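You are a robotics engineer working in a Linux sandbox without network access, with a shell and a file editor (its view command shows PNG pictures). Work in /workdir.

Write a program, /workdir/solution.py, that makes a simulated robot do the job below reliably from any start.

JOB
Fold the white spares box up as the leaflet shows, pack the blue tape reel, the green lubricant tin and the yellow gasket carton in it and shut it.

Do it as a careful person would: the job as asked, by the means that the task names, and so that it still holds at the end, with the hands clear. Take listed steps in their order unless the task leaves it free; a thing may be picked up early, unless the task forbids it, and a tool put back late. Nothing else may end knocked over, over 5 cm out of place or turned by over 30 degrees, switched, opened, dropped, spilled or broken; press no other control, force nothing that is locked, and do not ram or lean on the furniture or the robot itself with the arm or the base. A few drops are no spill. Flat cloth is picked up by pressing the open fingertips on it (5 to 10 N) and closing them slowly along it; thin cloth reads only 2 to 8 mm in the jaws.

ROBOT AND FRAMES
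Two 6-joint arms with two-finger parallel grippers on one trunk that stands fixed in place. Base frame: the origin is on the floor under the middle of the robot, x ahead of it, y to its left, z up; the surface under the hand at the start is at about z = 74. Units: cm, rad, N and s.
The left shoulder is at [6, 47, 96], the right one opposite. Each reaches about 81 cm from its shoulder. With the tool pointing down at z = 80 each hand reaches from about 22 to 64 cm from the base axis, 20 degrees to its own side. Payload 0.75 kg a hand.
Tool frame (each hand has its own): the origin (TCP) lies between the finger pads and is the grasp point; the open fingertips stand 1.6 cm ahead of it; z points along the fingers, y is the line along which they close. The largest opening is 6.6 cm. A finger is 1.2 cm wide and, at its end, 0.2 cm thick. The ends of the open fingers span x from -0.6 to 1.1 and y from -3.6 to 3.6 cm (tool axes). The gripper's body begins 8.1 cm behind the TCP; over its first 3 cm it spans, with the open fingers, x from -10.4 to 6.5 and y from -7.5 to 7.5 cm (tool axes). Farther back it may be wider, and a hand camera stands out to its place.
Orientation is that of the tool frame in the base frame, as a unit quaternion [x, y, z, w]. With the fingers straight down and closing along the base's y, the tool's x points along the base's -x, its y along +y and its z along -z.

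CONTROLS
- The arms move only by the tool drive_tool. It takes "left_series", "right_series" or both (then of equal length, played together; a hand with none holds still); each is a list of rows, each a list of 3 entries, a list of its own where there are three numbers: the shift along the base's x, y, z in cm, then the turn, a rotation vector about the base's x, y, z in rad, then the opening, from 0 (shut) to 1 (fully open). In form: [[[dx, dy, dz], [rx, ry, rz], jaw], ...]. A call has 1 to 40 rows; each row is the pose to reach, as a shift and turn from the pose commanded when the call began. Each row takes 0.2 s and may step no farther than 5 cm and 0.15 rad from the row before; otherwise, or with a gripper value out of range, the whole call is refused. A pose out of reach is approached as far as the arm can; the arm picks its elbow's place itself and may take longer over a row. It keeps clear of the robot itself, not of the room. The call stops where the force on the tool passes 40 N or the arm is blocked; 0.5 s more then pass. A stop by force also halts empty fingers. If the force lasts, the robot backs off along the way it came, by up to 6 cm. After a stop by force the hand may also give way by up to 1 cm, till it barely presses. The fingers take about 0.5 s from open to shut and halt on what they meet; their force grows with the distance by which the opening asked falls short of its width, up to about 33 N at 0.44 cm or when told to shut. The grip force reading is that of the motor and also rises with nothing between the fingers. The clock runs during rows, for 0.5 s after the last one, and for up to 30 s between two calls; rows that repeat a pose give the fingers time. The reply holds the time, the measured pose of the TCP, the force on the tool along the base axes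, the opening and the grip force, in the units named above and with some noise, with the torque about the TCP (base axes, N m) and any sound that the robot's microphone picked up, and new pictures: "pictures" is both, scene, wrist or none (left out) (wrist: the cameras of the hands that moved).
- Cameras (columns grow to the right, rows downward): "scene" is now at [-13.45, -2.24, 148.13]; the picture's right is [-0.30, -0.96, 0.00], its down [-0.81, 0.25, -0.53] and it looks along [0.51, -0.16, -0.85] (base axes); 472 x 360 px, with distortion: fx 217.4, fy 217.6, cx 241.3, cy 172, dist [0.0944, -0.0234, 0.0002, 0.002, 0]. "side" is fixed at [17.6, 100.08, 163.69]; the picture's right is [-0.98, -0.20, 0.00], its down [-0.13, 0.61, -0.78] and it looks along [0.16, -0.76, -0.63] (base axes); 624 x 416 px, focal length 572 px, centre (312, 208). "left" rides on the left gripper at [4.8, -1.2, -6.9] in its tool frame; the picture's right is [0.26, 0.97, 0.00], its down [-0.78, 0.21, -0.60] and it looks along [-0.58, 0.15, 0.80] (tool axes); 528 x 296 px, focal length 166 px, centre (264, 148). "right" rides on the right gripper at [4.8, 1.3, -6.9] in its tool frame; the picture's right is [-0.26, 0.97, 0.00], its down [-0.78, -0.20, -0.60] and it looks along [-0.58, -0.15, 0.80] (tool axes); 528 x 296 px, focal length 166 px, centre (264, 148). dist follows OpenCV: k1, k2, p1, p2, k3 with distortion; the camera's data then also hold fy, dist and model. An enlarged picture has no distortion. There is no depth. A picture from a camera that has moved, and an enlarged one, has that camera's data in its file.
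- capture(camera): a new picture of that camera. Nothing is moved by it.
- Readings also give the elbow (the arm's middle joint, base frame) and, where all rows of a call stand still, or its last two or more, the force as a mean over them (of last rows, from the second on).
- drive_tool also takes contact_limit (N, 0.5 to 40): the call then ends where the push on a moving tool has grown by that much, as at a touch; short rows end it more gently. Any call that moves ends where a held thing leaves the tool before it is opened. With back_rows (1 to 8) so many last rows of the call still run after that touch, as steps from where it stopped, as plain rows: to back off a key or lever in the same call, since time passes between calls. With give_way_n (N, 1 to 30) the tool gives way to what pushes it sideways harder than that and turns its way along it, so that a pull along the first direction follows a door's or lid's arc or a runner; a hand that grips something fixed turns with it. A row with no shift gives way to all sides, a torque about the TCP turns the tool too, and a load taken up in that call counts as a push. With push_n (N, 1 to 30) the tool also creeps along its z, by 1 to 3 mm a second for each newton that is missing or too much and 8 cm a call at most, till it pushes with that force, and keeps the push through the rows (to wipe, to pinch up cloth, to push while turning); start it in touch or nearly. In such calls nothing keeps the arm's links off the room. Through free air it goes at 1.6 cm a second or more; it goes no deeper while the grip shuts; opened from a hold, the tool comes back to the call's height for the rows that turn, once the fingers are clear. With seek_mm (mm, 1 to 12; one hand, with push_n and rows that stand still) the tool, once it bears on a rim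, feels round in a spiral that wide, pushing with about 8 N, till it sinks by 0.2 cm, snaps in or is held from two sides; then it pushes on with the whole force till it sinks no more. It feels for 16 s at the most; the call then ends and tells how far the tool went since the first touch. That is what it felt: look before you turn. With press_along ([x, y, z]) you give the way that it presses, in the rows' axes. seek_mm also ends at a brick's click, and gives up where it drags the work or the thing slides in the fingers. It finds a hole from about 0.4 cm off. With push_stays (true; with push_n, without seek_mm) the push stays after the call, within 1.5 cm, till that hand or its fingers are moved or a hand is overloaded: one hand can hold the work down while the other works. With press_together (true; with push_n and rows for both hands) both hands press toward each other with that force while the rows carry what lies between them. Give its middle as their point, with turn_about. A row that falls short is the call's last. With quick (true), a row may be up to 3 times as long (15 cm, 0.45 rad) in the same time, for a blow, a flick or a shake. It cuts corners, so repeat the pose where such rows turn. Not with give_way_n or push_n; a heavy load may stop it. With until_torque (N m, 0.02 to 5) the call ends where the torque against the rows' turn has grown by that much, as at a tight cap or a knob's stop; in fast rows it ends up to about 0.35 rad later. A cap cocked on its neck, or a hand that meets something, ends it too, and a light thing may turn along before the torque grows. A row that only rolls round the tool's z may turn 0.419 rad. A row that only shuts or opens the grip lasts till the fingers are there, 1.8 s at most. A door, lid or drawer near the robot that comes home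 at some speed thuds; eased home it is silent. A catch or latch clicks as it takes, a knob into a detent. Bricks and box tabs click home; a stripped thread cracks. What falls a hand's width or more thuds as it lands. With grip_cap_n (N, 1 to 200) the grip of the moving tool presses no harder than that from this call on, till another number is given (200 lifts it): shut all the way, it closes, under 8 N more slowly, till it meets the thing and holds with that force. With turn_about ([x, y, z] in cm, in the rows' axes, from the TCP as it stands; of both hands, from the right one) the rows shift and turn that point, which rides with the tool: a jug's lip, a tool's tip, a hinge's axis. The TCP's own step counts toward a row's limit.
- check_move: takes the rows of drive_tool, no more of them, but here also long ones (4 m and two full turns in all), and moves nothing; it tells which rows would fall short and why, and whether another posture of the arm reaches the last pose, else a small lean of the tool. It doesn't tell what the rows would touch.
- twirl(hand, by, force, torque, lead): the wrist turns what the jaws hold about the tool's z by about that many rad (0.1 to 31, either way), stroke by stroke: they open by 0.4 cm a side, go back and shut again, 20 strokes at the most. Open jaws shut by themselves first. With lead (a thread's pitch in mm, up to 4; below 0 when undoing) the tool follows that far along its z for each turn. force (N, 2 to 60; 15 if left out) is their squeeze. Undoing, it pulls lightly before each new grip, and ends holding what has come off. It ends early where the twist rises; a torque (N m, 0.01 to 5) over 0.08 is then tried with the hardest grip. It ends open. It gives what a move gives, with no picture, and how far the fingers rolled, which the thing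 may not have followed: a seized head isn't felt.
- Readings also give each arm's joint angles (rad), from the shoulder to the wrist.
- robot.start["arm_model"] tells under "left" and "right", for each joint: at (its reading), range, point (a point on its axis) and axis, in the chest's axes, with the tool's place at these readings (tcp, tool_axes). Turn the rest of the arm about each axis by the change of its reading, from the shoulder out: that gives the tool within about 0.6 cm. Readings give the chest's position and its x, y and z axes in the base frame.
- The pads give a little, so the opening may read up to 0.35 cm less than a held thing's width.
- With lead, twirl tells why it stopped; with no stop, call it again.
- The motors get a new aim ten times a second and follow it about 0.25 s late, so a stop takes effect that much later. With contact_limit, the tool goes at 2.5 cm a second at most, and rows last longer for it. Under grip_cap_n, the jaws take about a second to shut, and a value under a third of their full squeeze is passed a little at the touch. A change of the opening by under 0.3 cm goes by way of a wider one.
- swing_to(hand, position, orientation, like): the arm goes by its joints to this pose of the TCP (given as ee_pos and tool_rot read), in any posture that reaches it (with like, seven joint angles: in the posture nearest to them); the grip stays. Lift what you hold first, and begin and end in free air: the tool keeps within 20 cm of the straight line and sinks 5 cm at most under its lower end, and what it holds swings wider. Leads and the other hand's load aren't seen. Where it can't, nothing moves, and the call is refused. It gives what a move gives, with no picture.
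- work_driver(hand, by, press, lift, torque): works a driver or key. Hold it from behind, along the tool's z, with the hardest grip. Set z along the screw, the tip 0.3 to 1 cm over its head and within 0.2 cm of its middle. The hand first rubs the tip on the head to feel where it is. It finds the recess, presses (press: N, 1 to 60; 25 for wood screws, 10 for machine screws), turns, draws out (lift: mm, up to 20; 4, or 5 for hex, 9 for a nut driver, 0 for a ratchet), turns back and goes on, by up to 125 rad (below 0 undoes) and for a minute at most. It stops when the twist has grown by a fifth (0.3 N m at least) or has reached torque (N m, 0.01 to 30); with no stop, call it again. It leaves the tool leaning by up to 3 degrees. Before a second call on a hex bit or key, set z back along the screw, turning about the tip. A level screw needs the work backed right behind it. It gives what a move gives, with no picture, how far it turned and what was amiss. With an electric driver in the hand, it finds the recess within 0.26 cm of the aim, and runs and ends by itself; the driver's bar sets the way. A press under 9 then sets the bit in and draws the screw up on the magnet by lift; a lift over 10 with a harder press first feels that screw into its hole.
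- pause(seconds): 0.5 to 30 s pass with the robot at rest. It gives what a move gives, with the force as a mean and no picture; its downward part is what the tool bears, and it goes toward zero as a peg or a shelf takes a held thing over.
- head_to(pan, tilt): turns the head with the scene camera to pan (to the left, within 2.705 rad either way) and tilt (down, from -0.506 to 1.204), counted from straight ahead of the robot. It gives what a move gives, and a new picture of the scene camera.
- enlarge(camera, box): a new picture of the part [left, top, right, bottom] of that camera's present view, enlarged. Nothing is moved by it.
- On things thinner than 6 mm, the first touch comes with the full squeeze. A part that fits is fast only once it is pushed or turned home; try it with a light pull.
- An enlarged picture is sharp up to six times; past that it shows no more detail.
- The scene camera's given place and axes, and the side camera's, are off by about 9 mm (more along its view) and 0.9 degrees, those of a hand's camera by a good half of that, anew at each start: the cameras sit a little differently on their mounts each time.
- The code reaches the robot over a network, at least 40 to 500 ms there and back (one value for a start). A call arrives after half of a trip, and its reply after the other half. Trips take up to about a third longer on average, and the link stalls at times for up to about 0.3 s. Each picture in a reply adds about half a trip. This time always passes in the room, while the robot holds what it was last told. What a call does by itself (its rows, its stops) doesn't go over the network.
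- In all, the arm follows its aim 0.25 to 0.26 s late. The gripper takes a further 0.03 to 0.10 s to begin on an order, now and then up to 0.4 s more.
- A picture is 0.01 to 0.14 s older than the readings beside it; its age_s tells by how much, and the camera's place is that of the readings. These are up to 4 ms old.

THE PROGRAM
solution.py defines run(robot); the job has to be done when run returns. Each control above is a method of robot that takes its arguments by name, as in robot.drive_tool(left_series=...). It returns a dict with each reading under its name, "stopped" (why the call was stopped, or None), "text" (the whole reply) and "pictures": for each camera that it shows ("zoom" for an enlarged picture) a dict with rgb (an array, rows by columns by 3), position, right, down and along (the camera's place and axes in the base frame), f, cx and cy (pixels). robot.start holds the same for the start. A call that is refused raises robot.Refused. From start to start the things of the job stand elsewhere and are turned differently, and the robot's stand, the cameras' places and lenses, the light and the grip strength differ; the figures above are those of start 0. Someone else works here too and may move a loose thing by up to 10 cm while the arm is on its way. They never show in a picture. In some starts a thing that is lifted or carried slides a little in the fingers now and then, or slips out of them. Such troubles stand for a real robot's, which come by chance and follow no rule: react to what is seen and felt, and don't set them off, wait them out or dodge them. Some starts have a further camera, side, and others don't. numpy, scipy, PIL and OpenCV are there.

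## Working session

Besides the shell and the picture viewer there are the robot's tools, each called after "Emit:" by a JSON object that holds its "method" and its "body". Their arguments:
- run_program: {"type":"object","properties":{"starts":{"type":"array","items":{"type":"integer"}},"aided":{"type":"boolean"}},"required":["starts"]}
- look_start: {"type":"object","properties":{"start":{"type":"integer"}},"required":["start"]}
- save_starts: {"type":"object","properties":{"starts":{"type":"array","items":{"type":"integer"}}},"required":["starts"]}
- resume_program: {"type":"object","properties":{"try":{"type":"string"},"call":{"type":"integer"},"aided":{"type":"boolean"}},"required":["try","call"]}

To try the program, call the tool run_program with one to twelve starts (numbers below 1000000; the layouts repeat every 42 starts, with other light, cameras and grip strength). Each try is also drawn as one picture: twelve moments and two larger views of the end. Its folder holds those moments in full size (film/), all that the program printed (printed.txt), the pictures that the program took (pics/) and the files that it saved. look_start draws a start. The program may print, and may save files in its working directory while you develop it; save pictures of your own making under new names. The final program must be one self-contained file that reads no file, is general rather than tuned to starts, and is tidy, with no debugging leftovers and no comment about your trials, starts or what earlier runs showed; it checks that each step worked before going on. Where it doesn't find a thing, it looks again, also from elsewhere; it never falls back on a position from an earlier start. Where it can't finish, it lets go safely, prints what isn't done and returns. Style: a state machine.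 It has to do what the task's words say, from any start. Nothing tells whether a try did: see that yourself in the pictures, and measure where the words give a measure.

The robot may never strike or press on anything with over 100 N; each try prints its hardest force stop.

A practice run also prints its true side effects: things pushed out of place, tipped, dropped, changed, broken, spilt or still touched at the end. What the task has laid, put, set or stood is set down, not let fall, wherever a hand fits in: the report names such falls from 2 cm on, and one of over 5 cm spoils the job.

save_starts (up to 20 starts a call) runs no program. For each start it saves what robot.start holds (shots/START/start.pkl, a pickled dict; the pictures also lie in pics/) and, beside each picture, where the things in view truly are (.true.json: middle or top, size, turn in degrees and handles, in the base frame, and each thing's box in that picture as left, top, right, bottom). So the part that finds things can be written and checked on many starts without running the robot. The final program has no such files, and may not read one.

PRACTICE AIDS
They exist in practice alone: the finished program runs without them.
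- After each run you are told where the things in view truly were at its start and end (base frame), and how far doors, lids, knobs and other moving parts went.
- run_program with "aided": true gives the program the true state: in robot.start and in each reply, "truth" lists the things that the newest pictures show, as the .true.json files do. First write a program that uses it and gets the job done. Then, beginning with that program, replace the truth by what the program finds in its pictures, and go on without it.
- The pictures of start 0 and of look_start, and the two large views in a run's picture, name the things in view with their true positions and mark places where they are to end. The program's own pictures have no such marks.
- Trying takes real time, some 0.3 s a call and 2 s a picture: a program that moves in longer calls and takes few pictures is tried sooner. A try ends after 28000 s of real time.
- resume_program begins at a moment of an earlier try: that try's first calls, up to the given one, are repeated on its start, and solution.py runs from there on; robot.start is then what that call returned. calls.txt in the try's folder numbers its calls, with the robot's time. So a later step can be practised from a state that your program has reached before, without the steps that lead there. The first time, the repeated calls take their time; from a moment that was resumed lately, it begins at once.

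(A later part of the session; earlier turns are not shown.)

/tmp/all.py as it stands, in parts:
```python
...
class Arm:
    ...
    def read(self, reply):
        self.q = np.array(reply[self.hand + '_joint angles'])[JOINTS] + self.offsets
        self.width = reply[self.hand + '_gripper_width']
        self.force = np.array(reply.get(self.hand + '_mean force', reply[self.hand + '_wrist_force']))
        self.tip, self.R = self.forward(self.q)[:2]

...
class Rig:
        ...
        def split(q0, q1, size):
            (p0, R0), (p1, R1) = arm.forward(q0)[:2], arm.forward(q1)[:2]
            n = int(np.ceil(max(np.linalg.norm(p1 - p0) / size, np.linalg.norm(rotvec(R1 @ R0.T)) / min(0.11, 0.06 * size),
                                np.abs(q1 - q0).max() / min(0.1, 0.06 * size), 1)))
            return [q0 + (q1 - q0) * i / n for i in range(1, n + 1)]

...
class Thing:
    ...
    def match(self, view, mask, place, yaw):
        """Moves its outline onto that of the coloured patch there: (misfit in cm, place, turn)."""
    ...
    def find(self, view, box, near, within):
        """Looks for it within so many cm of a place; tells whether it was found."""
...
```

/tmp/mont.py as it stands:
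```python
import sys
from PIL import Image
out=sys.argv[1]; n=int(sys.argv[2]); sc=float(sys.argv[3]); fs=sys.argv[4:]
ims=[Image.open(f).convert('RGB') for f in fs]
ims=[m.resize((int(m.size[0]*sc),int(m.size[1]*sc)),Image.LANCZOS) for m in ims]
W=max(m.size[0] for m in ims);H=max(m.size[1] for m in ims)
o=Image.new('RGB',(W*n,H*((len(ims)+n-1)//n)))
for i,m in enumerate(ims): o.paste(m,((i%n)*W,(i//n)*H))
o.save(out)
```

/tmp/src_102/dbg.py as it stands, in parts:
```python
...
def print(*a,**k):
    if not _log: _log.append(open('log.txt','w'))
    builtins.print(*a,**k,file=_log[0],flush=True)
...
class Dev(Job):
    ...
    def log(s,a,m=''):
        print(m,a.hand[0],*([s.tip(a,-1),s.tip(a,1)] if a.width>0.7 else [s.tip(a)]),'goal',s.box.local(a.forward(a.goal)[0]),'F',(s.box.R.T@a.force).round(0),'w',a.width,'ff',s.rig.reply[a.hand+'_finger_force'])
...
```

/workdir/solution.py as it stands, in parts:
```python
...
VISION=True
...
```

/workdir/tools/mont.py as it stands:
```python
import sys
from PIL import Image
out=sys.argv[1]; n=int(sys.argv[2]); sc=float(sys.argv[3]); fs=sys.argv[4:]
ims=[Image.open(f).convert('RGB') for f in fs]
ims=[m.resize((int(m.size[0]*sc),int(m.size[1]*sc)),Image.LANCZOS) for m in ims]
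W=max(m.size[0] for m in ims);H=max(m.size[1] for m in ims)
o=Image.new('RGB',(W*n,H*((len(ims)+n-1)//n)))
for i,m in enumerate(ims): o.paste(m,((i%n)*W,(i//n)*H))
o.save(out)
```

```bash
cd /workdir; cat > /tmp/blk.py <<'E'
import sys,re
t=open(f'/workdir/runs/{sys.argv[1]}/log.txt').read(); k=0
lo,hi=int(sys.argv[3]),int(sys.argv[4]); skip=int(sys.argv[5]) if len(sys.argv)>5 else 0
for blk in t.split('== ')[1:]:
    if blk.startswith(sys.argv[2]) and 'carry' not in blk:
        k+=1
        if not lo<=k<=hi: continue
        L=[re.sub(r'\(\[.*?\)',lambda m:m[0] ,re.sub(' +',' ',l)) for l in blk.replace('][',']\n[').split('\n') if l and not re.search('price|VISION err',l)]
        L=[re.sub(r'stopped in row (\d+) \((\w+) hand\): (.{22}).*',r'row\1 \2 \3',l) for l in L]
        print('\n'.join(l[:150] for l in (L[:2]+L[2+skip:] if len(L)>skip+6 else L)))
E
python3 /tmp/blk.py 095_start39 front 1 5 9; echo; python3 /tmp/blk.py 095_start0 close 1 4 0
```

```text
front call 419 t 939 real 938 spot [33.3 6.6 1.1 0. ]
 pair roll the front wall right [11.4 5.1 5.3 2. ] [-3 -1 6] hold [0. 3.4 0.43] [-0.29 -0.44 -0.85] 1.0
[-6.5 7.6] [-6.4 7.6] [-9.1 4.5] [-3. -6. 3.]
[-4.8 7.1] [-4.9 7. ] [-7.7 3.7] [-1. -4. 5.]
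[-3.5 5.7] [-3.6 5.9] [-6.8 2.8] [-2. -3. 6.]
[-3.2 4.3] [-3.3 4. ] [-6.7 2.2] [-3. -4. 6.]
[-3.1 2.9] [-3.1 2.8] [-6.3 2.2] [-4. -7. 4.]
[-3.4 2.1] [-3.4 2.3] [-6.1 1.9] [-5. -8. 9.] STOP 448 row5 right the held thing left th
 r [-3.07 -6.23 1.63] [-3.03 -3.7 1.63] goal [-3. -4.73 1.45] F [ 1. -1. 4.] w 2.53 ff 4.9
 r [-3.13 -6.9 2. ] [-3.17 -3.49 0.9 ] goal [-3. -5.17 1.74] F [-1. -6. 2.] w 3.58 ff 2.7
 r [-3.3 -5.63 1.41] [-3.32 -4.47 1.04] goal [-3. -5.17 1.74] F [-1. -6. 8.] w 1.22 ff 32.7
 r [-3.57 -5.26 1.25] [-3.56 -4.1 0.91] goal [-3.31 -5.05 1.22] F [-1. -5. 14.] w 1.21 ff 32.8
 r [-3.65 -5.6 0.58] [-3.65 -4.16 0.15] goal [-3.31 -5.05 1.22] F [2. 1. 9.] w 1.5 ff 15.3
 r [-3.67 -5.56 0.56] [-3.67 -4.08 0.13] goal [-3.31 -5.05 1.22] F [3. 3. 7.] w 1.54 ff 11.2
 r [-3.69 -5.61 0.58] [-3.69 -4.11 0.14] goal [-3.31 -5.05 1.22] F [2. 1. 8.] w 1.57 ff 7.8
 track 11 0 0.0
 track 2 0 0.0
 track 2 60 0.0
 track 11 60 0.04
 track 24 0 0.13
Could not roll the front wall home: the box is not to be made out
 track 11 0 0.0
 track 2 0 0.01
 track 2 60 0.0
 track 11 60 0.01
 track 24 0 0.17
Could not roll the front wall home: the box is not to be made out
 track 11 0 0.0
 track 2 0 0.01
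 track 2 60 0.01
 track 11 60 0.04
 track 24 0 0.16
Could not roll the front wall home: the box is not to be made out
 track 11 0 0.01
 track 2 0 0.01
 track 2 60 0.0
 track 11 60 0.04
 track 24 0 0.13
Could not roll the front wall home: the box is not to be made out
 track 11 0 0.0
 track 2 0 0.0
 track 2 60 0.01
 track 11 60 0.01
 track 24 0 0.16
Could not roll the front wall home: the box is not to be made out
 track 11 0 0.06
 track 2 0 0.01
 track 2 60 0.0
 track 11 60 0.03
 track 24 0 0.17
Could not roll the front wall home: the box is not to be made out
 track 11 0 0.06
 track 2 0 0.0
 track 2 60 0.0
 track 11 60 0.01
 track 24 0 0.16
Could not roll the front wall home: the box is not to be made out
 track 11 0 0.06
 track 2 0 0.01
 track 2 60 0.0
 track 11 60 0.04
 track 24 0 0.15
Could not roll the front wall home: the box is not to be made out
 track 11 0 0.01
 track 2 0 0.0
 track 2 60 0.0
 track 11 60 0.01
 track 24 0 0.17
Could not roll the front wall home: the box is not to be made out
 track 11 0 0.0
 track 2 0 0.01
 track 2 60 0.0
 track 11 60 0.03
 track 24 0 0.12
Could not roll the front wall home: the box is not to be made out
 track 11 0 0.01
 track 2 0 0.01
 track 2 60 0.0
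 track 11 60 0.01
 track 24 0 0.18
Could not roll the front wall home: the box is not to be made out
 track 11 0 0.06
 track 2 0 0.01
 track 2 60 0.01
 track 11 60 0.01
 track 24 0 0.15
Could not roll the front wall home: the box is not to be made out
 track 11 0 0.06
 track 2 0 0.0
 track 2 60 0.0
 track 11 60 0.05
 track 24 0 0.16
Could not roll the front wall home: the box is not to be made out
 track 11 0 0.0
 track 2 0 0.01
 track 2 60 0.01
 track 11 60 0.01
 track 24 0 0.16
Could not roll the front wall home: the box is not to be made out
 track 11 0 0.06
 track 2 0 0.01
 track 2 60 0.0
 track 11 60 0.01
 track 24 0 0.12
Could not roll the front wall home: the box is not to be made out
 track 11 0 0.0
 track 2 0 0.01
 track 2 60 0.0
 track 11 60 0.01
 track 24 0 0.17
Could not roll the front wall home: the box is not to be made out
 track 11 0 0.06
 track 2 0 0.0
 track 2 60 0.01
 track 11 60 0.01
 track 24 0 0.13
Could not roll the front wall home: the box is not to be made out
 track 11 0 0.0
 track 2 0 0.01
 track 2 60 0.01
 track 11 60 0.0
 track 24 0 0.17
Could not roll the front wall home: the box is not to be made out
 track 11 0 0.0
 track 2 0 0.01
 track 2 60 0.0
 track 11 60 0.03
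 track 24 0 0.12
Could not roll the front wall home: the box is not to be made out
 track 11 0 0.0
 track 2 0 0.0
 track 2 60 0.0
 track 11 60 0.01
 track 24 0 0.15
Could not roll the front wall home: the box is not to be made out
 track 11 0 0.0
 track 2 0 0.01
 track 2 60 0.0
 track 11 60 0.03
 track 24 0 0.13
Could not roll the front wall home: the box is not to be made out
 track 11 0 0.05
 track 2 0 0.0
 track 2 60 0.0
 track 11 60 0.01
 track 24 0 0.13
Could not roll the front wall home: the box is not to be made out
 track 11 0 0.06
 track 2 0 0.0
 track 2 60 0.01
 track 11 60 0.01
 track 24 0 0.12
Could not roll the front wall home: the box is not to be made out
Not done: roll the front wall home; fold the back wall up; fold the wings in; fold the tuck flap in; pack the things; shut the lid

close call 831 t 1649 real 1515 spot [34.7 0.6 -7.1 0. ]
 pair shut the lid left [1.5 0.7 0.9 6.3] [0 1 0] hold [ 0. -5.2 4.9] [ 0. 0.59 -0.81] 0
 travel via 1 -0.1 -0.4
[12.6 11.6] [12.4 11.6] [12.4 11.6] [-1. 2. -4.] see 844 ([34.2, 0.2, 74.2], -7.0, 0) lid 3 flap 48
[ 8.9 13.1] [ 8.8 13.3] [ 8.8 13.3] [-5. 5. 1.] see 846 ([34.2, 0.2, 74.2], -7.0, 1) lid 4 flap 48
[ 5.6 13.4] [ 5.5 13.3] [ 5.5 13.3] [-4. 5. 2.] see 848 ([34.2, 0.2, 74.2], -7.0, 0) lid 6 flap 48
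[ 4.3 12.8] [ 4.2 12.9] [ 4.2 12.9] [-5. 5. 2.] see 850 ([34.2, 0.2, 74.2], -7.0, 0) back 91 lid 12 flap 48
[ 3. 11.9] [ 3. 12.] [ 4.5 10.6] [-4. 5. 4.] see 852 ([34.2, 0.2, 74.2], -7.0, 0) back 91 lid 22 flap 48
[ 1.9 10.4] [ 1.9 10.5] [6.7 6.1] [ 1. -0. 5.] see 854 ([34.2, 0.2, 74.2], -7.0, 0) top 82 inner 97 back 91 lid 35 flap 48
[1.8 8.1] [2. 7.9] [6.9 3.5] [-4. 3. 5.] see 856 ([34.2, 0.2, 74.1], -7.0, 0) back 91 lid 50 flap 48
 l [0.14 1.38 7.53] [0.13 6.29 3.14] goal [-0.01 3.71 5.31] F [-4. 4. 4.] w 6.59 ff 0.0
 see 859 ([34.3, -0.2, 74.1], -7.0, 0) back 91 lid 56 flap 48
 l [0.13 1.03 6.92] [0.18 5.89 2.47] goal [-0. 3.71 4.57] F [-2. 3. 4.] w 6.59 ff 0.3
 see 861 ([34.3, -0.2, 74.1], -7.0, 0) back 91 lid 63 flap 48
Could not shut the lid: FORCED retry
 travel via 1 0.6 0.3
 track 11 0 0.68
 see 873 ([34.2, -0.1, 74.1], -8.0, 0) back 70 lid 34 flap 49
 VISION GROSS [ 0.2 0.1 -0.1 0. ] {'back': -18} 5s
close call 873 t 1701 real 1573 spot [34.7 0.4 -7.6 0. ]
 pair shut the lid left [1.4 0.5 0.9 6.3] [0 1 0] hold [ 0. -5.2 4.9] [ 0. 0.59 -0.81] 0
[ 9.9 12.4] [ 9.7 12.5] [ 9.7 12.5] [-3. 3. 1.] see 885 ([34.2, -0.1, 74.2], -8.0, 0) lid 34 flap 49
[ 9.6 12.5] [ 9.5 12.5] [ 9.5 12.5] [-5. 4. -0.] see 887 ([34.2, -0.1, 74.2], -8.0, 0) lid 34 flap 49
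[ 7.7 12.9] [ 7.7 12.8] [ 7.7 12.8] [-5. 4. 1.] see 889 ([34.2, -0.1, 74.2], -8.0, 0) lid 36 flap 49
[ 5.9 12. ] [ 5.7 12. ] [ 5.7 12. ] [-4. 4. 1.] see 891 ([34.2, -0.1, 74.2], -8.0, 0) back 64 lid 41 flap 49
[ 4.3 10.8] [ 4.5 10.7] [6. 9.4] [-4. 4. 2.] see 893 ([34.2, -0.1, 74.2], -8.0, 0) back 70 lid 45 flap 48
[2.6 9.5] [2.6 9.5] [7.5 5.1] [1. 0. 3.] see 895 ([34.2, -0.1, 74.2], -8.0, 0) back 79 lid 51 flap 48
[1.8 8.1] [2. 8.] [6.9 3.6] [-3. 4. 4.] see 897 ([34.2, -0.1, 74.1], -8.0, 0) back 84 lid 59 flap 48
 l [0.12 1.37 7.55] [0.07 6.25 3.11] goal [-0.01 3.71 5.31] F [-4. 2. 5.] w 6.6 ff 0.1
 see 900 ([34.2, -0.1, 74.1], -8.0, 0) back 90 lid 58 flap 48
 l [0.03 1.25 7.03] [0.01 6.16 2.62] goal [-0. 3.7 4.77] F [-2. 3. 4.] w 6.6 ff 0.1
 see 902 ([34.2, 0.0, 74.1], -8.0, 0) back 91 lid 62 flap 48
 l [-0.08 1.23 6.95] [-0.07 6.14 2.54] goal [-0. 3.7 4.77] F [-3. 3. 3.] w 6.6 ff 0.1
 r [-0.14 -6.23 7.64] goal [-0. -6.06 7.83] F [-2. -5. 4.] w 0.0 ff 0.1
 see 906 ([34.1, -0.1, 74.1], -8.0, 0) back 90 lid 65 flap 57
 l [0.09 1.22 6.87] [0.06 6.12 2.46] goal [0. 3.7 4.77] F [ 2. -0. 1.] w 6.59 ff 0.0
 r [-0.03 -5.71 7.46] goal [-0. -5.65 7.46] F [-3. -7. 3.] w 0.0 ff 0.4
 see 908 ([34.2, 0.0, 74.1], -8.0, 0) back 89 lid 67 flap 62
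 l [0.03 1.53 6.8 ] [0.07 6.47 2.44] goal [-0. 3.7 4.77] F [ 2. 1. -2.] w 6.59 ff 0.2
 r [ 0.04 -4.96 7.27] goal [-0.01 -5.14 7.14] F [-2. -7. 3.] w 0.0 ff 0.1
 see 910 ([34.2, 0.3, 74.1], -7.0, 0) back 84 lid 74 flap 61
 l [0.09 1.46 6.73] [0.03 6.38 2.34] goal [0. 3.7 4.77] F [ 3. -0. -3.] w 6.6 ff 0.0
 r [ 0.16 -4.86 7.1 ] goal [-0. -4.78 7.05] F [-3. -9. 4.] w 0.0 ff 0.0
 see 912 ([34.3, 0.5, 74.1], -7.0, 0) back 84 lid 74 flap 69
 l [-0.02 1.45 6.77] [-0.05 6.35 2.35] goal [0. 3.7 4.77] F [ 6. -1. -3.] w 6.6 ff 0.0
 r [ 0.09 -4.77 6.98] goal [-0. -4.75 7.03] F [-2. -9. 4.] w 0.0 ff 0.1
 see 914 ([34.3, 0.8, 74.1], -7.0, 0) back 84 lid 74 flap 75
 l [0.11 1.31 6.72] [0.09 6.2 2.29] goal [-0. 3.7 4.16] F [-2. 3. 3.] w 6.6 ff 0.1
 r [ 0.19 -4.83 6.28] goal [ 0. -4.99 5.96] F [-1. -6. 5.] w 0.0 ff 0.1
 see 916 ([34.4, 0.9, 74.1], -7.0, 0) back 85 lid 76 flap 86
 l [0.03 1.26 6.42] [0.03 6.17 2.01] goal [-0. 3.7 4.11] F [-6. 6. 4.] w 6.6 ff 0.0
 r [ 0.12 -4.89 6.21] goal [-0. -5.04 5.89] F [ 3. -4. 6.] w 0.0 ff 0.1
 see 918 ([34.4, 0.9, 74.1], -7.0, 0) back 85 lid 76 flap 86
 l [0.03 1.21 6.37] [0.06 6.1 1.95] goal [-0. 3.7 3.82] F [-6. 10. 9.] w 6.6 ff 0.0
 r [ 0.24 -4.95 6.1 ] goal [-0. -5.13 5.28] F [ -2. -13. 17.] w 0.0 ff 0.0
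 see 920 ([34.4, 0.9, 74.1], -7.0, 0) top 86 inner 93 back 85 lid 77 flap 87
 l [0.08 1.23 6.34] [0.12 6.1 1.89] goal [-0. 3.7 3.78] F [-6. 10. 14.] w 6.6 ff 0.1
 r [ 0.24 -5.09 5.53] goal [-0. -5.14 5.18] F [ -1. -16. 20.] w 0.0 ff 0.1
 see 922 ([34.4, 1.0, 74.1], -7.0, 0) top 94 inner 85 back 85 lid 77 flap 89
 l [0.12 1.21 6.37] [0.17 6.09 1.92] goal [-0. 3.7 3.75] F [-8. 12. 16.] w 6.61 ff 0.2
 r [ 0.24 -5.26 4.91] goal [-0. -5.07 5.09] F [ -2. -17. 19.] w 0.0 ff 0.0
 see 924 ([34.4, 1.0, 74.1], -7.0, 0) back 85 lid 77 flap 90
 l [0.13 1.2 6.29] [0.13 6.08 1.84] goal [-0. 3.7 3.78] F [-5. 12. 20.] w 6.6 ff 0.1
 r [ 0.26 -5.22 4.78] goal [-0. -4.95 5.13] F [ -2. -17. 13.] w 0.0 ff 0.1
 see 926 ([34.4, 1.0, 74.1], -7.0, 0) back 86 lid 77 flap 92
 l [0.17 1.19 6.31] [0.16 6.07 1.85] goal [-0. 3.7 3.7] F [-6. 16. 24.] w 6.61 ff 0.2
 r [ 0.28 -5.2 4.75] goal [-0. -4.86 5.02] F [ 0. -18. 9.] w 0.0 ff 0.0
 see 928 ([34.4, 1.0, 74.1], -7.0, 0) back 86 lid 77 flap 93
 l [0.14 1.12 6.31] [0.14 5.99 1.85] goal [-0. 3.7 3.72] F [-7. 18. 28.] w 6.61 ff 0.3
 r [ 0.28 -5.19 4.71] goal [-0. -4.7 4.99] F [ -1. -25. 13.] w 0.0 ff 0.1
 see 930 ([34.4, 1.0, 74.1], -7.0, 0) back 86 lid 76 flap 93
 see 932 ([34.5, 0.8, 74.1], -7.0, 0) back 85 lid 77 flap 90
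 travel via 1 -0.2 -0.3
 track 11 0 0.57
 see 940 ([34.3, 0.8, 74.1], -7.0, 0) back 85 lid 78 flap 88
close call 940 t 1764 real 1649 spot [34.8 1.3 -7.1 0. ]
 r [-0.01 -1.88 7.24] goal [ 0.12 -1.58 7.86] F [1. 1. 3.] w 0.0 ff 0.1
 see 948 ([34.3, 0.8, 74.1], -7.0, 0) back 85 lid 78 flap 88
 r [-0.04 -1.95 7.13] goal [-0.01 -1.88 7.24] F [-1. -3. 6.] w 0.0 ff 0.0
 see 950 ([34.3, 0.8, 74.1], -7.0, 0) back 85 lid 78 flap 88
 r [-0.04 -1.95 7.13] goal [-0.04 -1.95 7.13] F [ 1. 1. 11.] w 0.0 ff 0.2
 see 952 ([34.3, 0.8, 74.1], -7.0, 0) back 85 lid 78 flap 88
 track 11 0 0.56
 see 958 ([34.2, 0.7, 74.1], -7.0, 0) back 85 lid 78 flap 88
close call 958 t 1789 real 1667 spot [34.7 1. -7. 0. ]
 r [-0.03 -1.79 7.21] goal [ 0.05 -1.88 7.21] F [ 1. 0. 11.] w 0.0 ff 25.2
 see 964 ([34.2, 0.7, 74.1], -7.0, 0) back 85 lid 78 flap 88
 r [ 0.1 -1.86 7.2 ] goal [-0.03 -1.79 7.21] F [ 1. 0. 15.] w 0.0 ff 25.4
 see 966 ([34.2, 0.7, 74.1], -7.0, 0) back 85 lid 78 flap 88
 r [ 0.09 -1.89 7.2 ] goal [ 0.1 -1.86 7.2 ] F [ 2. 2. 19.] w 0.0 ff 26.1
 see 968 ([34.2, 0.7, 74.1], -7.0, 0) back 85 lid 78 flap 88
 track 11 0 0.49
 track 2 0 0.52
 track 2 60 0.61
 see 980 ([34.1, 0.5, 74.1], -7.0, 0) back 85 lid 78 flap 88
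```

```bash
cd /workdir; ls runs/095_start0/film | tail -4; ls runs/095_start39/film | tail -14 | tr '\n' ' '; ls runs/095_start0/pics | grep png | sort -n | awk -F_ '$1>905 && $1<990' | tr '\n' ' '; echo; grep -n "" runs/095_start39/calls.txt | sed -n '450,470p' | cut -c1-160; ls runs/095_start39/pics | grep png | sort -n | awk -F_ '$1>425 && $1<490' | tr '\n' ' '
```

```text
08_1148s.png
09_1423s.png
10_1755s.png
11_2105s.png
00_0s.png 01_54s.png 02_103s.png 03_166s.png 04_241s.png 05_378s.png 06_552s.png 07_809s.png 08_954s.png 09_1182s.png 10_1393s.png 11_1645s.png 907_zoom.png 909_zoom.png 911_zoom.png 913_zoom.png 915_zoom.png 917_zoom.png 920_zoom.png 922_zoom.png 929_zoom.png 932_zoom.png 933_zoom.png 934_zoom.png 946_zoom.png 948_zoom.png 950_zoom.png 952_zoom.png 954_zoom.png 956_zoom.png 958_zoom.png 961_zoom.png 963_zoom.png 967_zoom.png 969_zoom.png 971_zoom.png 973_zoom.png 975_zoom.png 977_zoom.png 979_zoom.png 981_zoom.png 983_zoom.png 985_zoom.png 987_zoom.png 989_zoom.png 
450:450 1008.0 s drive_tool
451:451 1010.4 s drive_tool
452:452 1013.8 s drive_tool
453:453 1015.2 s drive_tool
454:454 1019.2 s drive_tool
455:455 1020.7 s drive_tool
456:456 1022.1 s drive_tool
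457:457 1023.5 s drive_tool
458:458 1024.9 s drive_tool
459:459 1026.4 s drive_tool
460:460 1028.4 s drive_tool
461:461 1028.5 s enlarge
462:462 1035.1 s drive_tool
463:463 1035.2 s enlarge
464:464 1035.4 s enlarge
465:465 1035.6 s enlarge
466:466 1038.0 s enlarge
467:467 1038.2 s enlarge
468:468 1038.4 s enlarge
469:469 1040.7 s enlarge
470:470 1040.8 s enlarge
433_zoom.png 435_zoom.png 436_zoom.png 437_zoom.png 464_zoom.png 467_zoom.png 468_zoom.png 469_zoom.png 
```

```bash
cd /workdir; python3 tools/mont.py /tmp/m.png 3 0.8 runs/095_start39/pics/{464,467,468,469}_zoom.png runs/095_start39/film/09_1182s.png runs/095_start39/film/11_1645s.png; python3 tools/mont.py /tmp/m2.png 4 0.65 runs/095_start0/pics/{963,967,969,973,977,985,987,989}_zoom.png
```

```text
(no output)
```

View /tmp/m.png

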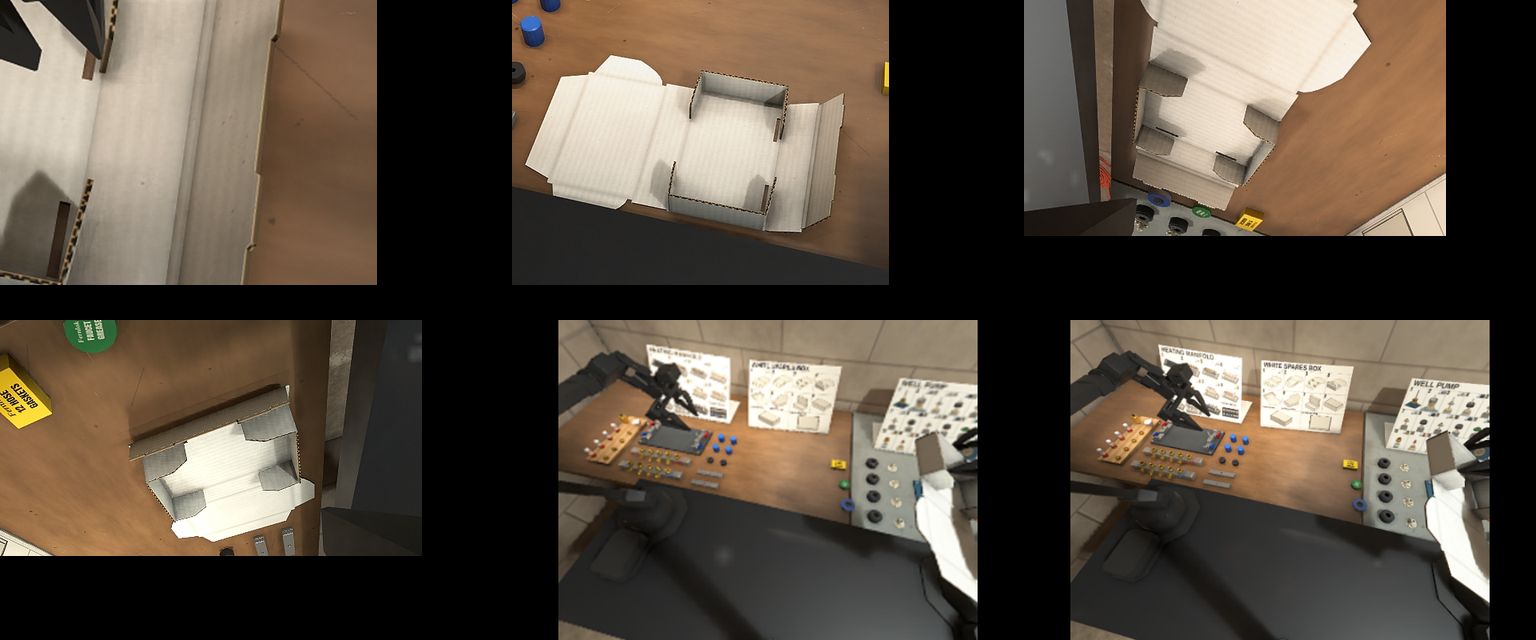

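View /tmp/m2.png

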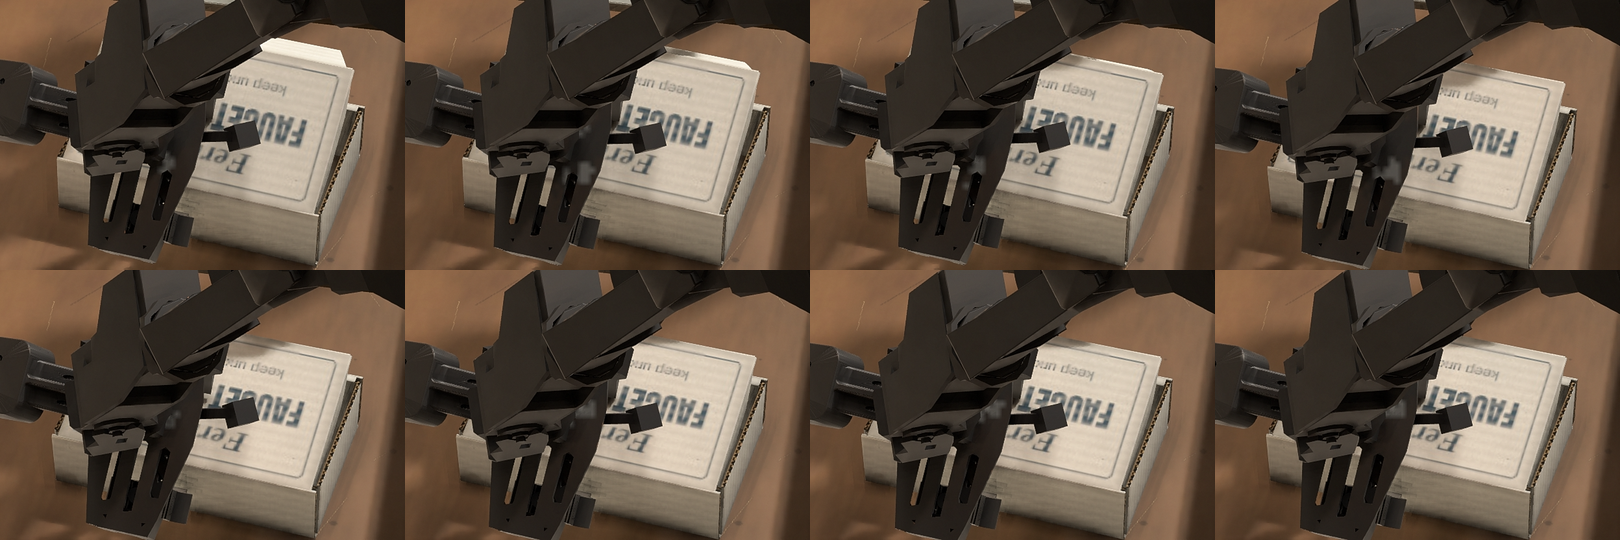

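```bash
cd /workdir; ls runs/095_start39/pics | grep png | sort -n | tail -4 | tr '\n' ' '; ls runs/095_start0/pics | grep png | sort -n | tail -12 | tr '\n' ' '; python3 tools/mont.py /tmp/m.png 3 0.9 $(ls runs/095_start39/pics/*.png | sort -t/ -k4 -n | tail -2) $(ls runs/095_start0/pics/*.png | sort -t/ -k4 -n | tail -4); sed -n 1,52p src/head.py | grep -n -i "slot\|tab\|inner\|flap\|wing\|'lid\|'top"
```

```text
887_zoom.png 888_zoom.png 889_zoom.png 890_zoom.png 1203_zoom.png 1204_zoom.png 1205_zoom.png 1206_zoom.png 1207_zoom.png 1208_zoom.png 1209_zoom.png 1210_zoom.png 1211_zoom.png 1216_zoom.png 1218_zoom.png 1220_zoom.png 14:TABLE = 74.0
```

View /tmp/m.png

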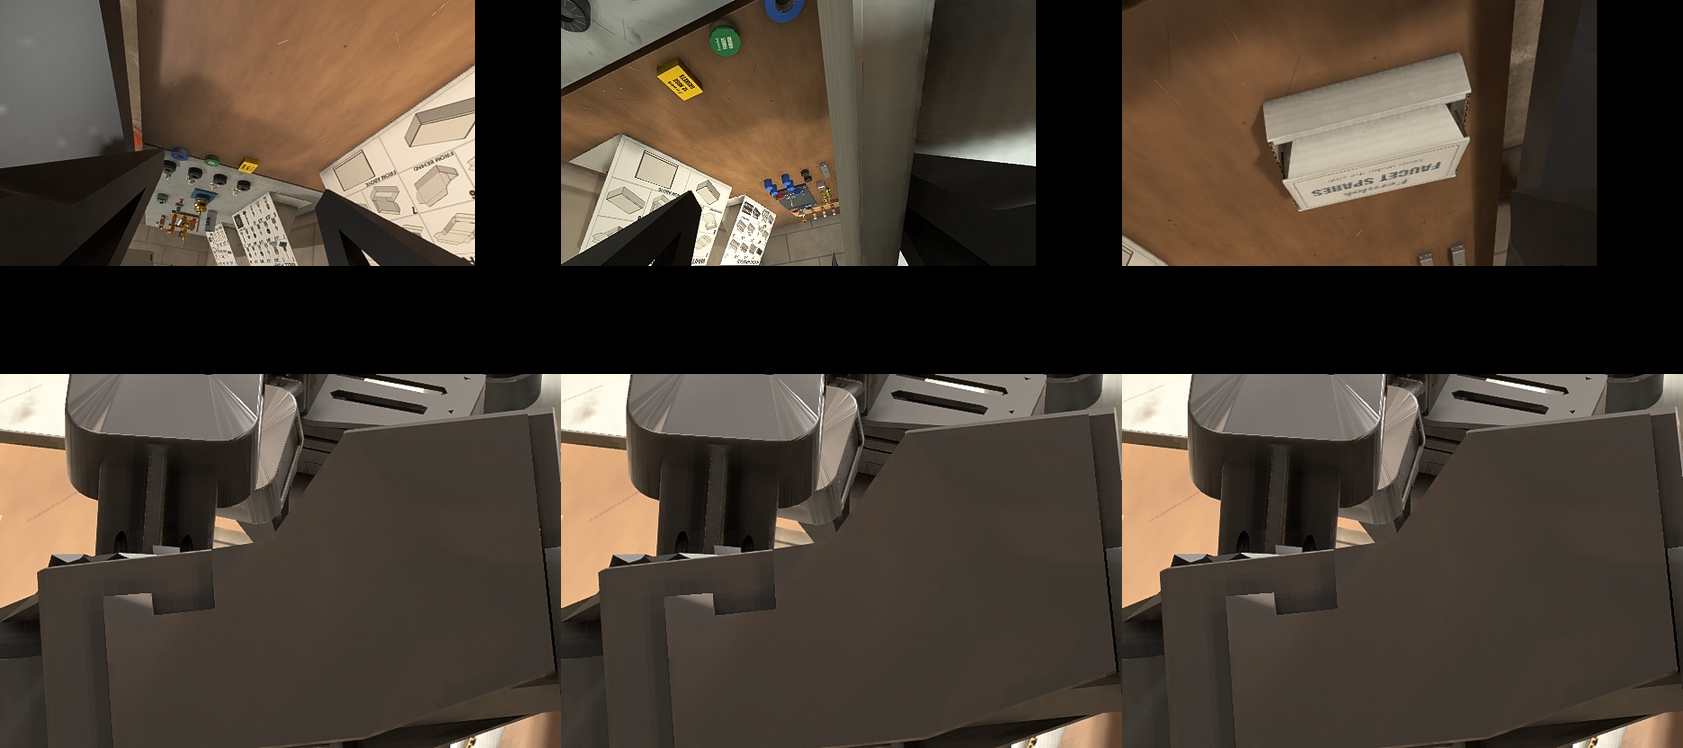

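```bash
cd /workdir; python3 - <<'E'
import glob,re
for d in sorted(glob.glob('runs/09[2-5]_start*')):
    try: t=open(d+'/log.txt').read()
    except: continue
    k=0
    for blk in t.split('== ')[1:]:
        if blk.startswith('front') and 'pair roll' in blk and 'Could' not in blk[:blk.find('track')] and 'FORCED' not in blk:
            o=[]
            for l in blk.replace('] r [',']\n r [').split('\n'):
                m=re.match(r' r \[(.*?)\] \[(.*?)\] goal.* w ([\d.]+)',l)
                if m: o.append(m[2].split()[2][:4])
                if 'click' in l: o.append('C'*l.count('click'))
            see=re.findall(r'see \d+ \(.*?\)(.*)',blk); a=re.findall(r'(?:front|top|inner) (-?\d+)',see[-1]) if see else []
            k+=1
            if k<4 and not (d.endswith('092_start14')): print(d[6:].replace('_start',' '),' '.join(o[1:]),'/'.join(a),end=' | ')
    if k: print()
E
for s in 40 41 5 8 38 1 12; do echo $s $(python3 - $s <<'E'
import sys,re
t=open(f'/workdir/runs/095_start{sys.argv[1]}/log.txt').read()
for blk in t.split('== ')[1:]:
    if blk.startswith('front') and 'pair roll' in blk:
        see=re.findall(r'see \d+ \(.*?\)(.*)',blk); f=re.findall(r'Could not.*?: (.{12})',blk); a=re.findall(r'(?:front|top|inner) (-?\d+)',see[-1]) if see else []
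        print('/'.join(a)+('!'+f[0] if f else '')+('c' if 'click' in blk else '')+'F'*('FORCED' in blk),end=' ')
E
); done
```

```text
92 15 1.09 1.57 1.38 1.38 CC 1.26 89/80/99 | 
92 18 1.31 1.61 1.66 1.54 CC 1.53 89/79/100 | 
92 19 1.32 1.59 1.63 CC 1.54 89/79/100 | 
92 21 0.87 1.24 1.22 1.13 CC 1. 89/80/99 | 
92 22 0.74 0.99 0.96 0.85 CC 0.79 89/79/100 | 
92 24 1.21 1.69 1.69 1.56 CC 1.49 89/79/100 | 
92 6 1.11 1.29 1.18 1.06 CC 0.95 89/79/100 | 
92 7 0.9 1.29 1.21 1.17 CC 1.1 89/79/100 | 
92 9 1.31 1.96 1.91 1.89 CC 1.58 89/81/98 | 
93 13 1.02 1.37 1.26 1.29 CC 1.17 89/79/100 | 
94 13 1.15 1.39 1.31 1.3 CC 1.12 89/79/99 | 
94 14 1.16 1.29 1.24 1.18 CC 1.12 89/79/100 | 
94 17 0.81 1. 0.9 0.8 0.85 0.68 52/46/64 | 94 17 1.08 1.12 1.11 1.05 1.08 0.95 52/46/66 | 94 17 1. 1.02 0.64 0.44 0.43 0.31 52/46/66 | 
94 25 1.24 1.43 1.48 1.36 CC 1.13 89/80/99 | 
94 26 1.03 1.02 1.12 1.12 1.04 0.52 52/58/36 | 94 26 1.25 1.47 1.45 1.35 CC 1.3 89/80/99 | 
94 28 0.84 1.16 1.1 1.1 CC 0.9 89/80/98 | 
94 29 1.04 1.34 1.39 1.25 CC 1.13 89/79/99 | 
94 30 1.14 1.4 1.45 1.34 CC 1.06 89/79/100 | 
94 32 1.21 1.4 1.2 1.19 1.24 1.23 52/50/65 | 94 32 1.68 1.9 1.81 1.75 1.79 1.68 90/75/104 | 
94 33 1.21 1.45 1.37 1.36 CC 1.17 89/79/100 | 
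94 35 0.96 1.23 1.23 1.21 CC 0.67 89/80/99 | 
94 6 0.87 1.18 1.26 1.25 CC 1.13 89/79/100 | 
95 0 1.18 1.1 1.05 1.01 1.04 CC 0.93 89/79/100 | 
95 1 1.21 1.44 1.35 1.33 1.16 CC 0.59 89/80/99 | 
95 10 0.86 0.97 0.85 0.93 CC 0.81 89/79/100 | 
95 12 1.17 1.31 1.34 1.24 CC 1.17 89/79/100 | 
95 36 0.85 1.13 1.16 1.14 0.6 0.6 CC 89/81/98 | 
95 37 0.94 1.3 1.29 1.22 CC 1.19 89/79/100 | 
95 38 1.11 1.4 1.36 1.33 CC 1.27 89/79/100 | 
95 39 0.9 1.04 0.91 0.15 0.13 0.14  | 
95 40 1.04 1.4 1.35 1.34 CC 1.12 89/80/99 | 
95 41 1.09 1.17 1.19 1.18 1.18 0.77 52/58/45 | 95 41 0.6 1.06 1.11 1.04 1.04 0.93 52/33/39 | 95 41 1.11 1.09 1.05 1.01 1.01 0.77 52/45/63 | 
95 5 1.13 1.25 1.26 1.26 1.25 1.13 52/57/44 | 95 5 1.13 0.94 0.81 0.87 0.85 0.78 89/79/100 | 
95 8 1.33 1.3 1.31 1.41 1.34 1.29 52/58/32 | 95 8 1.03 1.54 1.56 1.5 1.47 0.55 52/44/32 | 95 8 1.21 1.39 1.34 1.26 CC 1.11 89/80/99 | 
40 50/57/25F 89/80/99c
41 52/58/26F 52/58/45 52/33/39 41/45/50!it took too 52/45/63 52/45/65 52/39/65 52/45/65 90/72/107
5 52/57/44 52/46/53!something wa 89/79/100
8 52/58/32 52/44/32 89/80/99c
38 52/57/26F 89/79/100c
1 51/57/29F 89/80/99c
12 50/57/28F 89/79/100c
```

```bash
cd /workdir; python3 - <<'E'
import glob,re
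for d in sorted(glob.glob('runs/095_start*')):
    t=open(d+'/log.txt').read()
    for blk in t.split('== ')[1:]:
        if blk.startswith('close') and 'pair shut' in blk and 'FORCED' not in blk:
            L=blk.split('\n'); o=[]; st={}; started=False
            for i,l in enumerate(L):
                m=re.search(r'see \d+ \(\[[\d.]+, (-?[\d.]+).*?\)(.*)',l)
                if m:
                    st.update({k:v for k,v in re.findall(r'(back|lid|flap) (-?\d+)',m[2])})
                    if L[i-1].startswith(' r ') or L[i-1].startswith(' l '): o.append(f"{st.get('back')}/{st.get('lid')}/{st.get('flap')}")
            print(d[14:],'retry' if 'FORCED retry' in t[:t.find(blk)] else '',' '.join(o[1:13]),'..',f"{st.get('back')}/{st.get('lid')}/{st.get('flap')}",*re.findall(r'Could not.*?: (.{22})',blk))
E
```

```text
0 retry 91/62/48 90/65/57 89/67/62 84/74/61 84/74/69 84/74/75 85/76/86 85/76/86 85/77/87 85/77/89 85/77/90 86/77/92 .. 85/78/88
1 retry 91/60/48 90/62/64 87/68/65 84/72/73 84/71/86 84/71/87 84/72/104 84/73/100 84/74/102 85/76/101 85/77/99 86/81/101 .. 87/93/86
10 retry 90/62/48 90/64/59 85/71/62 84/72/74 84/72/87 84/71/91 84/72/106 84/73/104 84/75/100 85/77/98 85/80/100 86/82/100 .. 87/94/86
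12 retry 91/61/49 90/64/60 85/70/65 84/71/78 83/70/90 83/70/93 84/71/103 84/73/98 85/76/99 85/79/95 86/82/100 87/91/88 .. 87/93/87
36  91/64/48 88/66/63 84/74/60 84/75/64 84/74/80 84/74/81 85/77/91 85/77/94 85/78/92 85/80/92 85/80/94 86/81/93 .. 87/94/85
37  91/62/48 90/66/57 87/70/61 84/72/80 84/72/87 84/71/97 84/72/105 84/74/102 85/78/101 85/80/102 85/80/104 86/85/91 .. 87/94/86
38 retry 91/62/50 90/64/58 86/69/63 84/71/71 84/71/80 84/70/85 84/72/91 84/74/89 85/77/88 85/77/90 85/77/89 85/77/90 .. 87/94/86
40  91/61/49 90/65/60 84/73/63 84/73/76 84/73/86 84/73/91 84/75/106 84/74/111 85/78/100 86/82/93 87/91/88 87/93/86 .. 87/94/86
41  91/63/48 90/66/60 84/74/60 84/74/76 84/74/82 84/73/93 84/73/106 84/72/108 84/73/102 84/74/101 85/77/100 86/82/94 .. 87/94/86
5 retry 90/62/49 90/63/63 85/70/63 84/70/76 83/70/88 83/69/92 83/69/103 84/72/95 84/74/94 85/78/94 85/79/95 85/79/95 .. 87/94/85
8 retry 91/60/49 88/66/60 84/71/67 84/71/79 83/70/87 83/69/96 83/70/103 84/73/98 85/76/96 85/79/95 85/79/95 86/87/90 .. 87/94/86
```

```bash
cd /workdir; ls -l --time-style=full-iso runs/095_start36/film.png runs/095_start12/film.png runs/095_start5/film.png | cut -c30-; python3 /tmp/blk.py 095_start8 front 1 2 13 | grep -v "track\|^\[-[5-9]"| head -32;  python3 /tmp/blk.py 095_start5 front 1 1 13 | grep -v track; python3 /tmp/blk.py 095_start37 front 1 1 13 | grep -v track; python3 - <<'E'
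import glob,re
for d in sorted(glob.glob('/workdir/runs/095_start*')):
    t=open(d+'/log.txt').read()
    for blk in t.split('== ')[1:]:
        if blk.startswith('close') and 'pair shut' in blk and 'FORCED' not in blk:
            m=re.findall(r'\n l \[(.*?)\] \[.*?F \[(.*?)\].*\n r \[(.*?)\].*?F \[(.*?)\]',blk)
            print(d[23:],' '.join(f"{float(a.split()[2]):.1f}:{float(b.split()[2]):.0f},{float(c.split()[2]):.1f}:{float(e.split()[2]):.0f}" for a,b,c,e in m[4:]))
E
```

```text
424 1970-01-01 00:00:00.000000000 +0000 runs/095_start12/film.png
771 1970-01-01 00:00:00.000000000 +0000 runs/095_start36/film.png
097 1970-01-01 00:00:00.000000000 +0000 runs/095_start5/film.png
front call 476 t 1191 real 1235 spot [33.9 5. 0.5 0. ]
 pair roll the front wall right [11.3 5. 5.3 2. ] [-3 -1 6] hold [0. 3.4 0.43] [-0.29 -0.44 -0.85] 1.0
[-3.1 2.9] [-2.9 3.1] [-6.3 2.4] [-4. -5. 4.] STOP 501 row1 right the held thing left th
[-3.4 2.1] [-3.3 2.7] [-6. 2.2] [1. 2. 6.] STOP 506 row6 right the held thing left th
 r [-3.03 -6.44 1.6 ] [-3.03 -3.7 1.61] goal [-3. -4.73 1.45] F [-1. -6. 3.] w 2.74 ff 2.5
 r [-3.06 -6.75 2.38] [-3.05 -3.35 1.33] goal [-3. -5.17 1.74] F [-3. -8. 3.] w 3.56 ff 1.8
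 r [-3.18 -6.24 2.12] [-3.15 -3.57 1.3 ] goal [-3. -5.17 1.74] F [-1. -5. 8.] w 2.8 ff 19.1
 r [-3.2 -6.21 2.1 ] [-3.15 -3.55 1.31] goal [-3.16 -4.9 1.71] F [ 3. 1. 18.] w 2.77 ff 18.9
 r [-3.21 -6.14 2.19] [-3.17 -3.47 1.41] goal [-3.16 -4.9 1.71] F [ 3. 1. 18.] w 2.78 ff 11.9
 r [-3.21 -6.17 2.12] [-3.17 -3.49 1.34] goal [-3.16 -4.9 1.71] F [ 3. 3. 18.] w 2.79 ff 8.2
 r [-3.25 -6.21 2.07] [-3.21 -3.54 1.29] goal [-3.16 -4.9 1.71] F [ 4. 2. 18.] w 2.79 ff 6.7
 see 522 ([34.4, 5.7, 74.1], 1.0, 0) sideR 92 sideL 91 earFR 90 earFL 89 front 52 top 58 inner 32
front call 522 t 1294 real 1322 spot [34. 5.6 0.6 0. ]
 pair roll the front wall right [11.2 4.9 5.3 2. ] [-3 -1 6] hold [0. 3.4 0.43] [-0.29 -0.44 -0.85] 1.0
[-3.5 5.7] [-4. 5.] [-7.2 2. ] [-1. -4. 2.]
[-3.2 4.3] [-3.1 4.1] [-6.9 2.1] [-4. -8. 5.]
[-3.1 2.9] [-2.7 3. ] [-6.2 2.3] [ -8. -10. 5.] STOP 545 row2 right the held thing left th
[-3.4 2.1] [-3.4 2.1] [-6.2 1.6] [ 1. -1. 2.] r [-3.31 -6.33 1.53] [-3.28 -3.59 1.51] goal [-3. -4.73 1.45] F [-3. -7. 4.] w 2.74 ff 2.3
 r [-3.28 -6.56 2.07] [-3.33 -3.24 1.03] goal [-3. -5.17 1.74] F [-3. -5. 1.] w 3.48 ff 0.3
 r [-3.53 -5.06 1.99] [-3.56 -3.49 1.54] goal [-3. -5.17 1.74] F [2. 4. 8.] w 1.63 ff 17.5
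 r [-3.66 -4.88 1.94] [-3.68 -3.49 1.56] goal [-3.55 -4.28 1.77] F [ 4. 4. 16.] w 1.44 ff 18.1
 r [-3.62 -4.97 1.89] [-3.64 -3.56 1.5 ] goal [-3.55 -4.28 1.77] F [ 1. -1. 16.] w 1.46 ff 12.3
 r [-3.71 -4.96 1.87] [-3.73 -3.51 1.47] goal [-3.55 -4.28 1.77] F [ 2. 0. 15.] w 1.51 ff 8.9
 r [-3.93 -5.42 1.03] [-3.96 -3.74 0.55] goal [-3.55 -4.28 1.77] F [ 3. 2. 12.] w 1.75 ff 6.7
 see 565 ([33.9, 9.3, 74.2], 2.0, 0) sideL 83 front 52 top 44 inner 32
front call 605 t 1554 real 1581 spot [35.1 2.2 12.1 0. ]
 pair roll the front wall right [15.5 10.8 3.6 2. ] [-3 -1 6] hold [0. 3.4 0.43] [-0.38 -0.36 -0.85] 5.0
[-3.1 2.9] [-2.8 3.5] [-6.2 2.9] [-6. -6. 9.]
[-3.4 2.1] [-3.5 1.8] [-5.9 1.4] [-1. -6. 11.] r [-3.04 -6.44 1.42] [-3.01 -3.46 1.4 ] goal [-3. -4.72 1.45] F [-5. -3. 3.] w 2.98 ff 1.3
 STOP 636 row2 right the held thing left th
 r [-3.14 -7.13 2.19] [-3.13 -3.68 1.13] goal [-3. -5.16 1.74] F [-3. -5. 3.] w 3.61 ff 3.1
 r [-3.21 -6.56 2. ] [-3.18 -4.01 1.25] goal [-3. -5.16 1.74] F [-1. -5. 8.] w 2.66 ff 17.2
 r [-3.28 -6.47 1.92] [-3.22 -4.13 1.26] goal [-3.2 -5.28 1.62] F [ 4. -0. 18.] w 2.43 ff 17.5
 r [-3.31 -6.45 1.91] [-3.25 -4.11 1.26] goal [-3.2 -5.28 1.62] F [ 3. -2. 18.] w 2.43 ff 13.1
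 r [-3.31 -6.46 1.91] [-3.25 -4.1 1.25] goal [-3.2 -5.28 1.62] F [ 3. -1. 18.] w 2.45 ff 9.1
 r [-3.26 -6.56 1.81] [-3.19 -4.11 1.13] goal [-3.2 -5.28 1.62] F [ 2. -3. 16.] w 2.55 ff 7.0
 see 650 ([34.8, 2.9, 74.1], 11.0, 0) sideR 91 sideL 92 earFR 89 earFL 89 front 52 top 57 inner 44
front call 437 t 949 real 1007 spot [33.6 6.4 0.7 0. ]
 pair roll the front wall right [9.7 5. 3.7 2. ] [-3 -1 6] hold [0. 3.4 0.43] [-0.29 -0.44 -0.85] 5.0
[-3.1 2.9] [-2.9 3.1] [-6.3 2.5] [-3. -4. 3.] STOP 464 row1 right the held thing left th
[-3.4 2.1] [-3.4 2.6] [-6.2 2.2] [-1. -3. 4.] r [-2.93 -5.87 1.61] [-2.9 -3.87 1.61] goal [-3. -4.73 1.45] F [-2. -7. 6.] w 2.0 ff 10.3
 r [-3.2 -6.85 2. ] [-3.23 -3.51 0.94] goal [-3. -5.17 1.74] F [ -4. -11. 3.] w 3.5 ff 1.6
 r [-3.27 -5.52 1.69] [-3.28 -4.22 1.3 ] goal [-3. -5.17 1.74] F [-0. -4. 8.] w 1.36 ff 32.5
 r [-3.31 -5.54 1.68] [-3.31 -4.24 1.29] goal [-3.27 -4.87 1.5 ] F [ -3. -11. 19.] w 1.36 ff 32.1
 r [-3.31 -5.5 1.6 ] [-3.32 -4.21 1.22] goal [-3.27 -4.87 1.5 ] F [ 2. 0. 18.] w 1.35 ff 14.6
 SOUND 475 heard: click, click
 r [-3.32 -5.48 1.57] [-3.33 -4.16 1.19] goal [-3.27 -4.87 1.5 ] F [ 2. 1. 17.] w 1.38 ff 10.6
 see 483 ([33.5, 8.2, 74.1], 1.0, 0) sideL 92 earFR 90 earFL 90 front 89 top 79 inner 100
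0 6.8:-3,7.0:4 6.7:3,6.3:5 6.4:4,6.2:6 6.4:9,6.1:17 6.3:14,5.5:20 6.4:16,4.9:19 6.3:20,4.8:13 6.3:24,4.8:9 6.3:28,4.7:13
1 6.8:-5,7.1:4 6.8:4,6.0:2 6.5:3,5.9:-2 6.4:4,5.7:4 6.2:4,5.2:3 6.1:6,5.0:6 5.7:7,5.0:4
10 6.9:-4,7.0:2 6.8:3,6.5:6 6.7:5,6.0:2 6.4:5,5.5:3 6.2:5,5.1:2 5.9:5,5.2:2 5.6:6,5.1:3
12 7.0:-3,7.1:3 6.9:4,6.7:4 6.6:6,6.1:2 6.2:6,5.5:2 5.9:4,5.0:3 5.7:6,5.0:3
36 6.6:-4,6.7:4 6.6:3,5.8:4 6.4:3,5.7:4 6.1:2,5.4:5 5.8:4,5.0:4 5.8:8,5.0:3 5.8:10,5.0:2 5.5:11,5.0:3
37 6.8:-3,6.6:4 6.8:3,6.4:5 6.4:6,6.0:3 6.0:5,5.3:2 5.8:6,5.0:4 5.8:8,5.0:3 5.2:7,5.0:1
38 7.0:-2,7.0:3 6.8:3,6.7:4 6.5:5,6.1:3 6.2:4,5.5:3 6.2:9,5.5:9 6.1:12,5.2:7 6.1:13,5.0:10 6.2:15,5.0:10 4.7:4,4.9:4
40 6.7:-2,6.6:3 6.4:3,5.9:4 6.5:7,5.2:2 6.2:5,5.2:-5 5.7:6,5.4:3
41 6.6:-5,6.6:3 6.6:0,5.6:4 6.7:3,5.6:-2 6.5:4,5.7:-3 6.5:8,5.6:2 6.2:8,5.2:2 5.6:6,5.2:4
5 7.1:-2,7.2:2 7.1:5,6.9:4 6.8:5,6.5:1 6.4:5,5.9:3 6.1:5,5.2:1 5.9:8,4.9:2 5.9:12,5.0:1 5.1:6,5.2:2
8 7.1:-2,7.0:3 7.0:7,6.9:3 6.6:6,6.3:1 6.3:7,5.6:3 6.0:6,5.1:2 5.9:10,4.8:4 5.2:8,5.2:3
```

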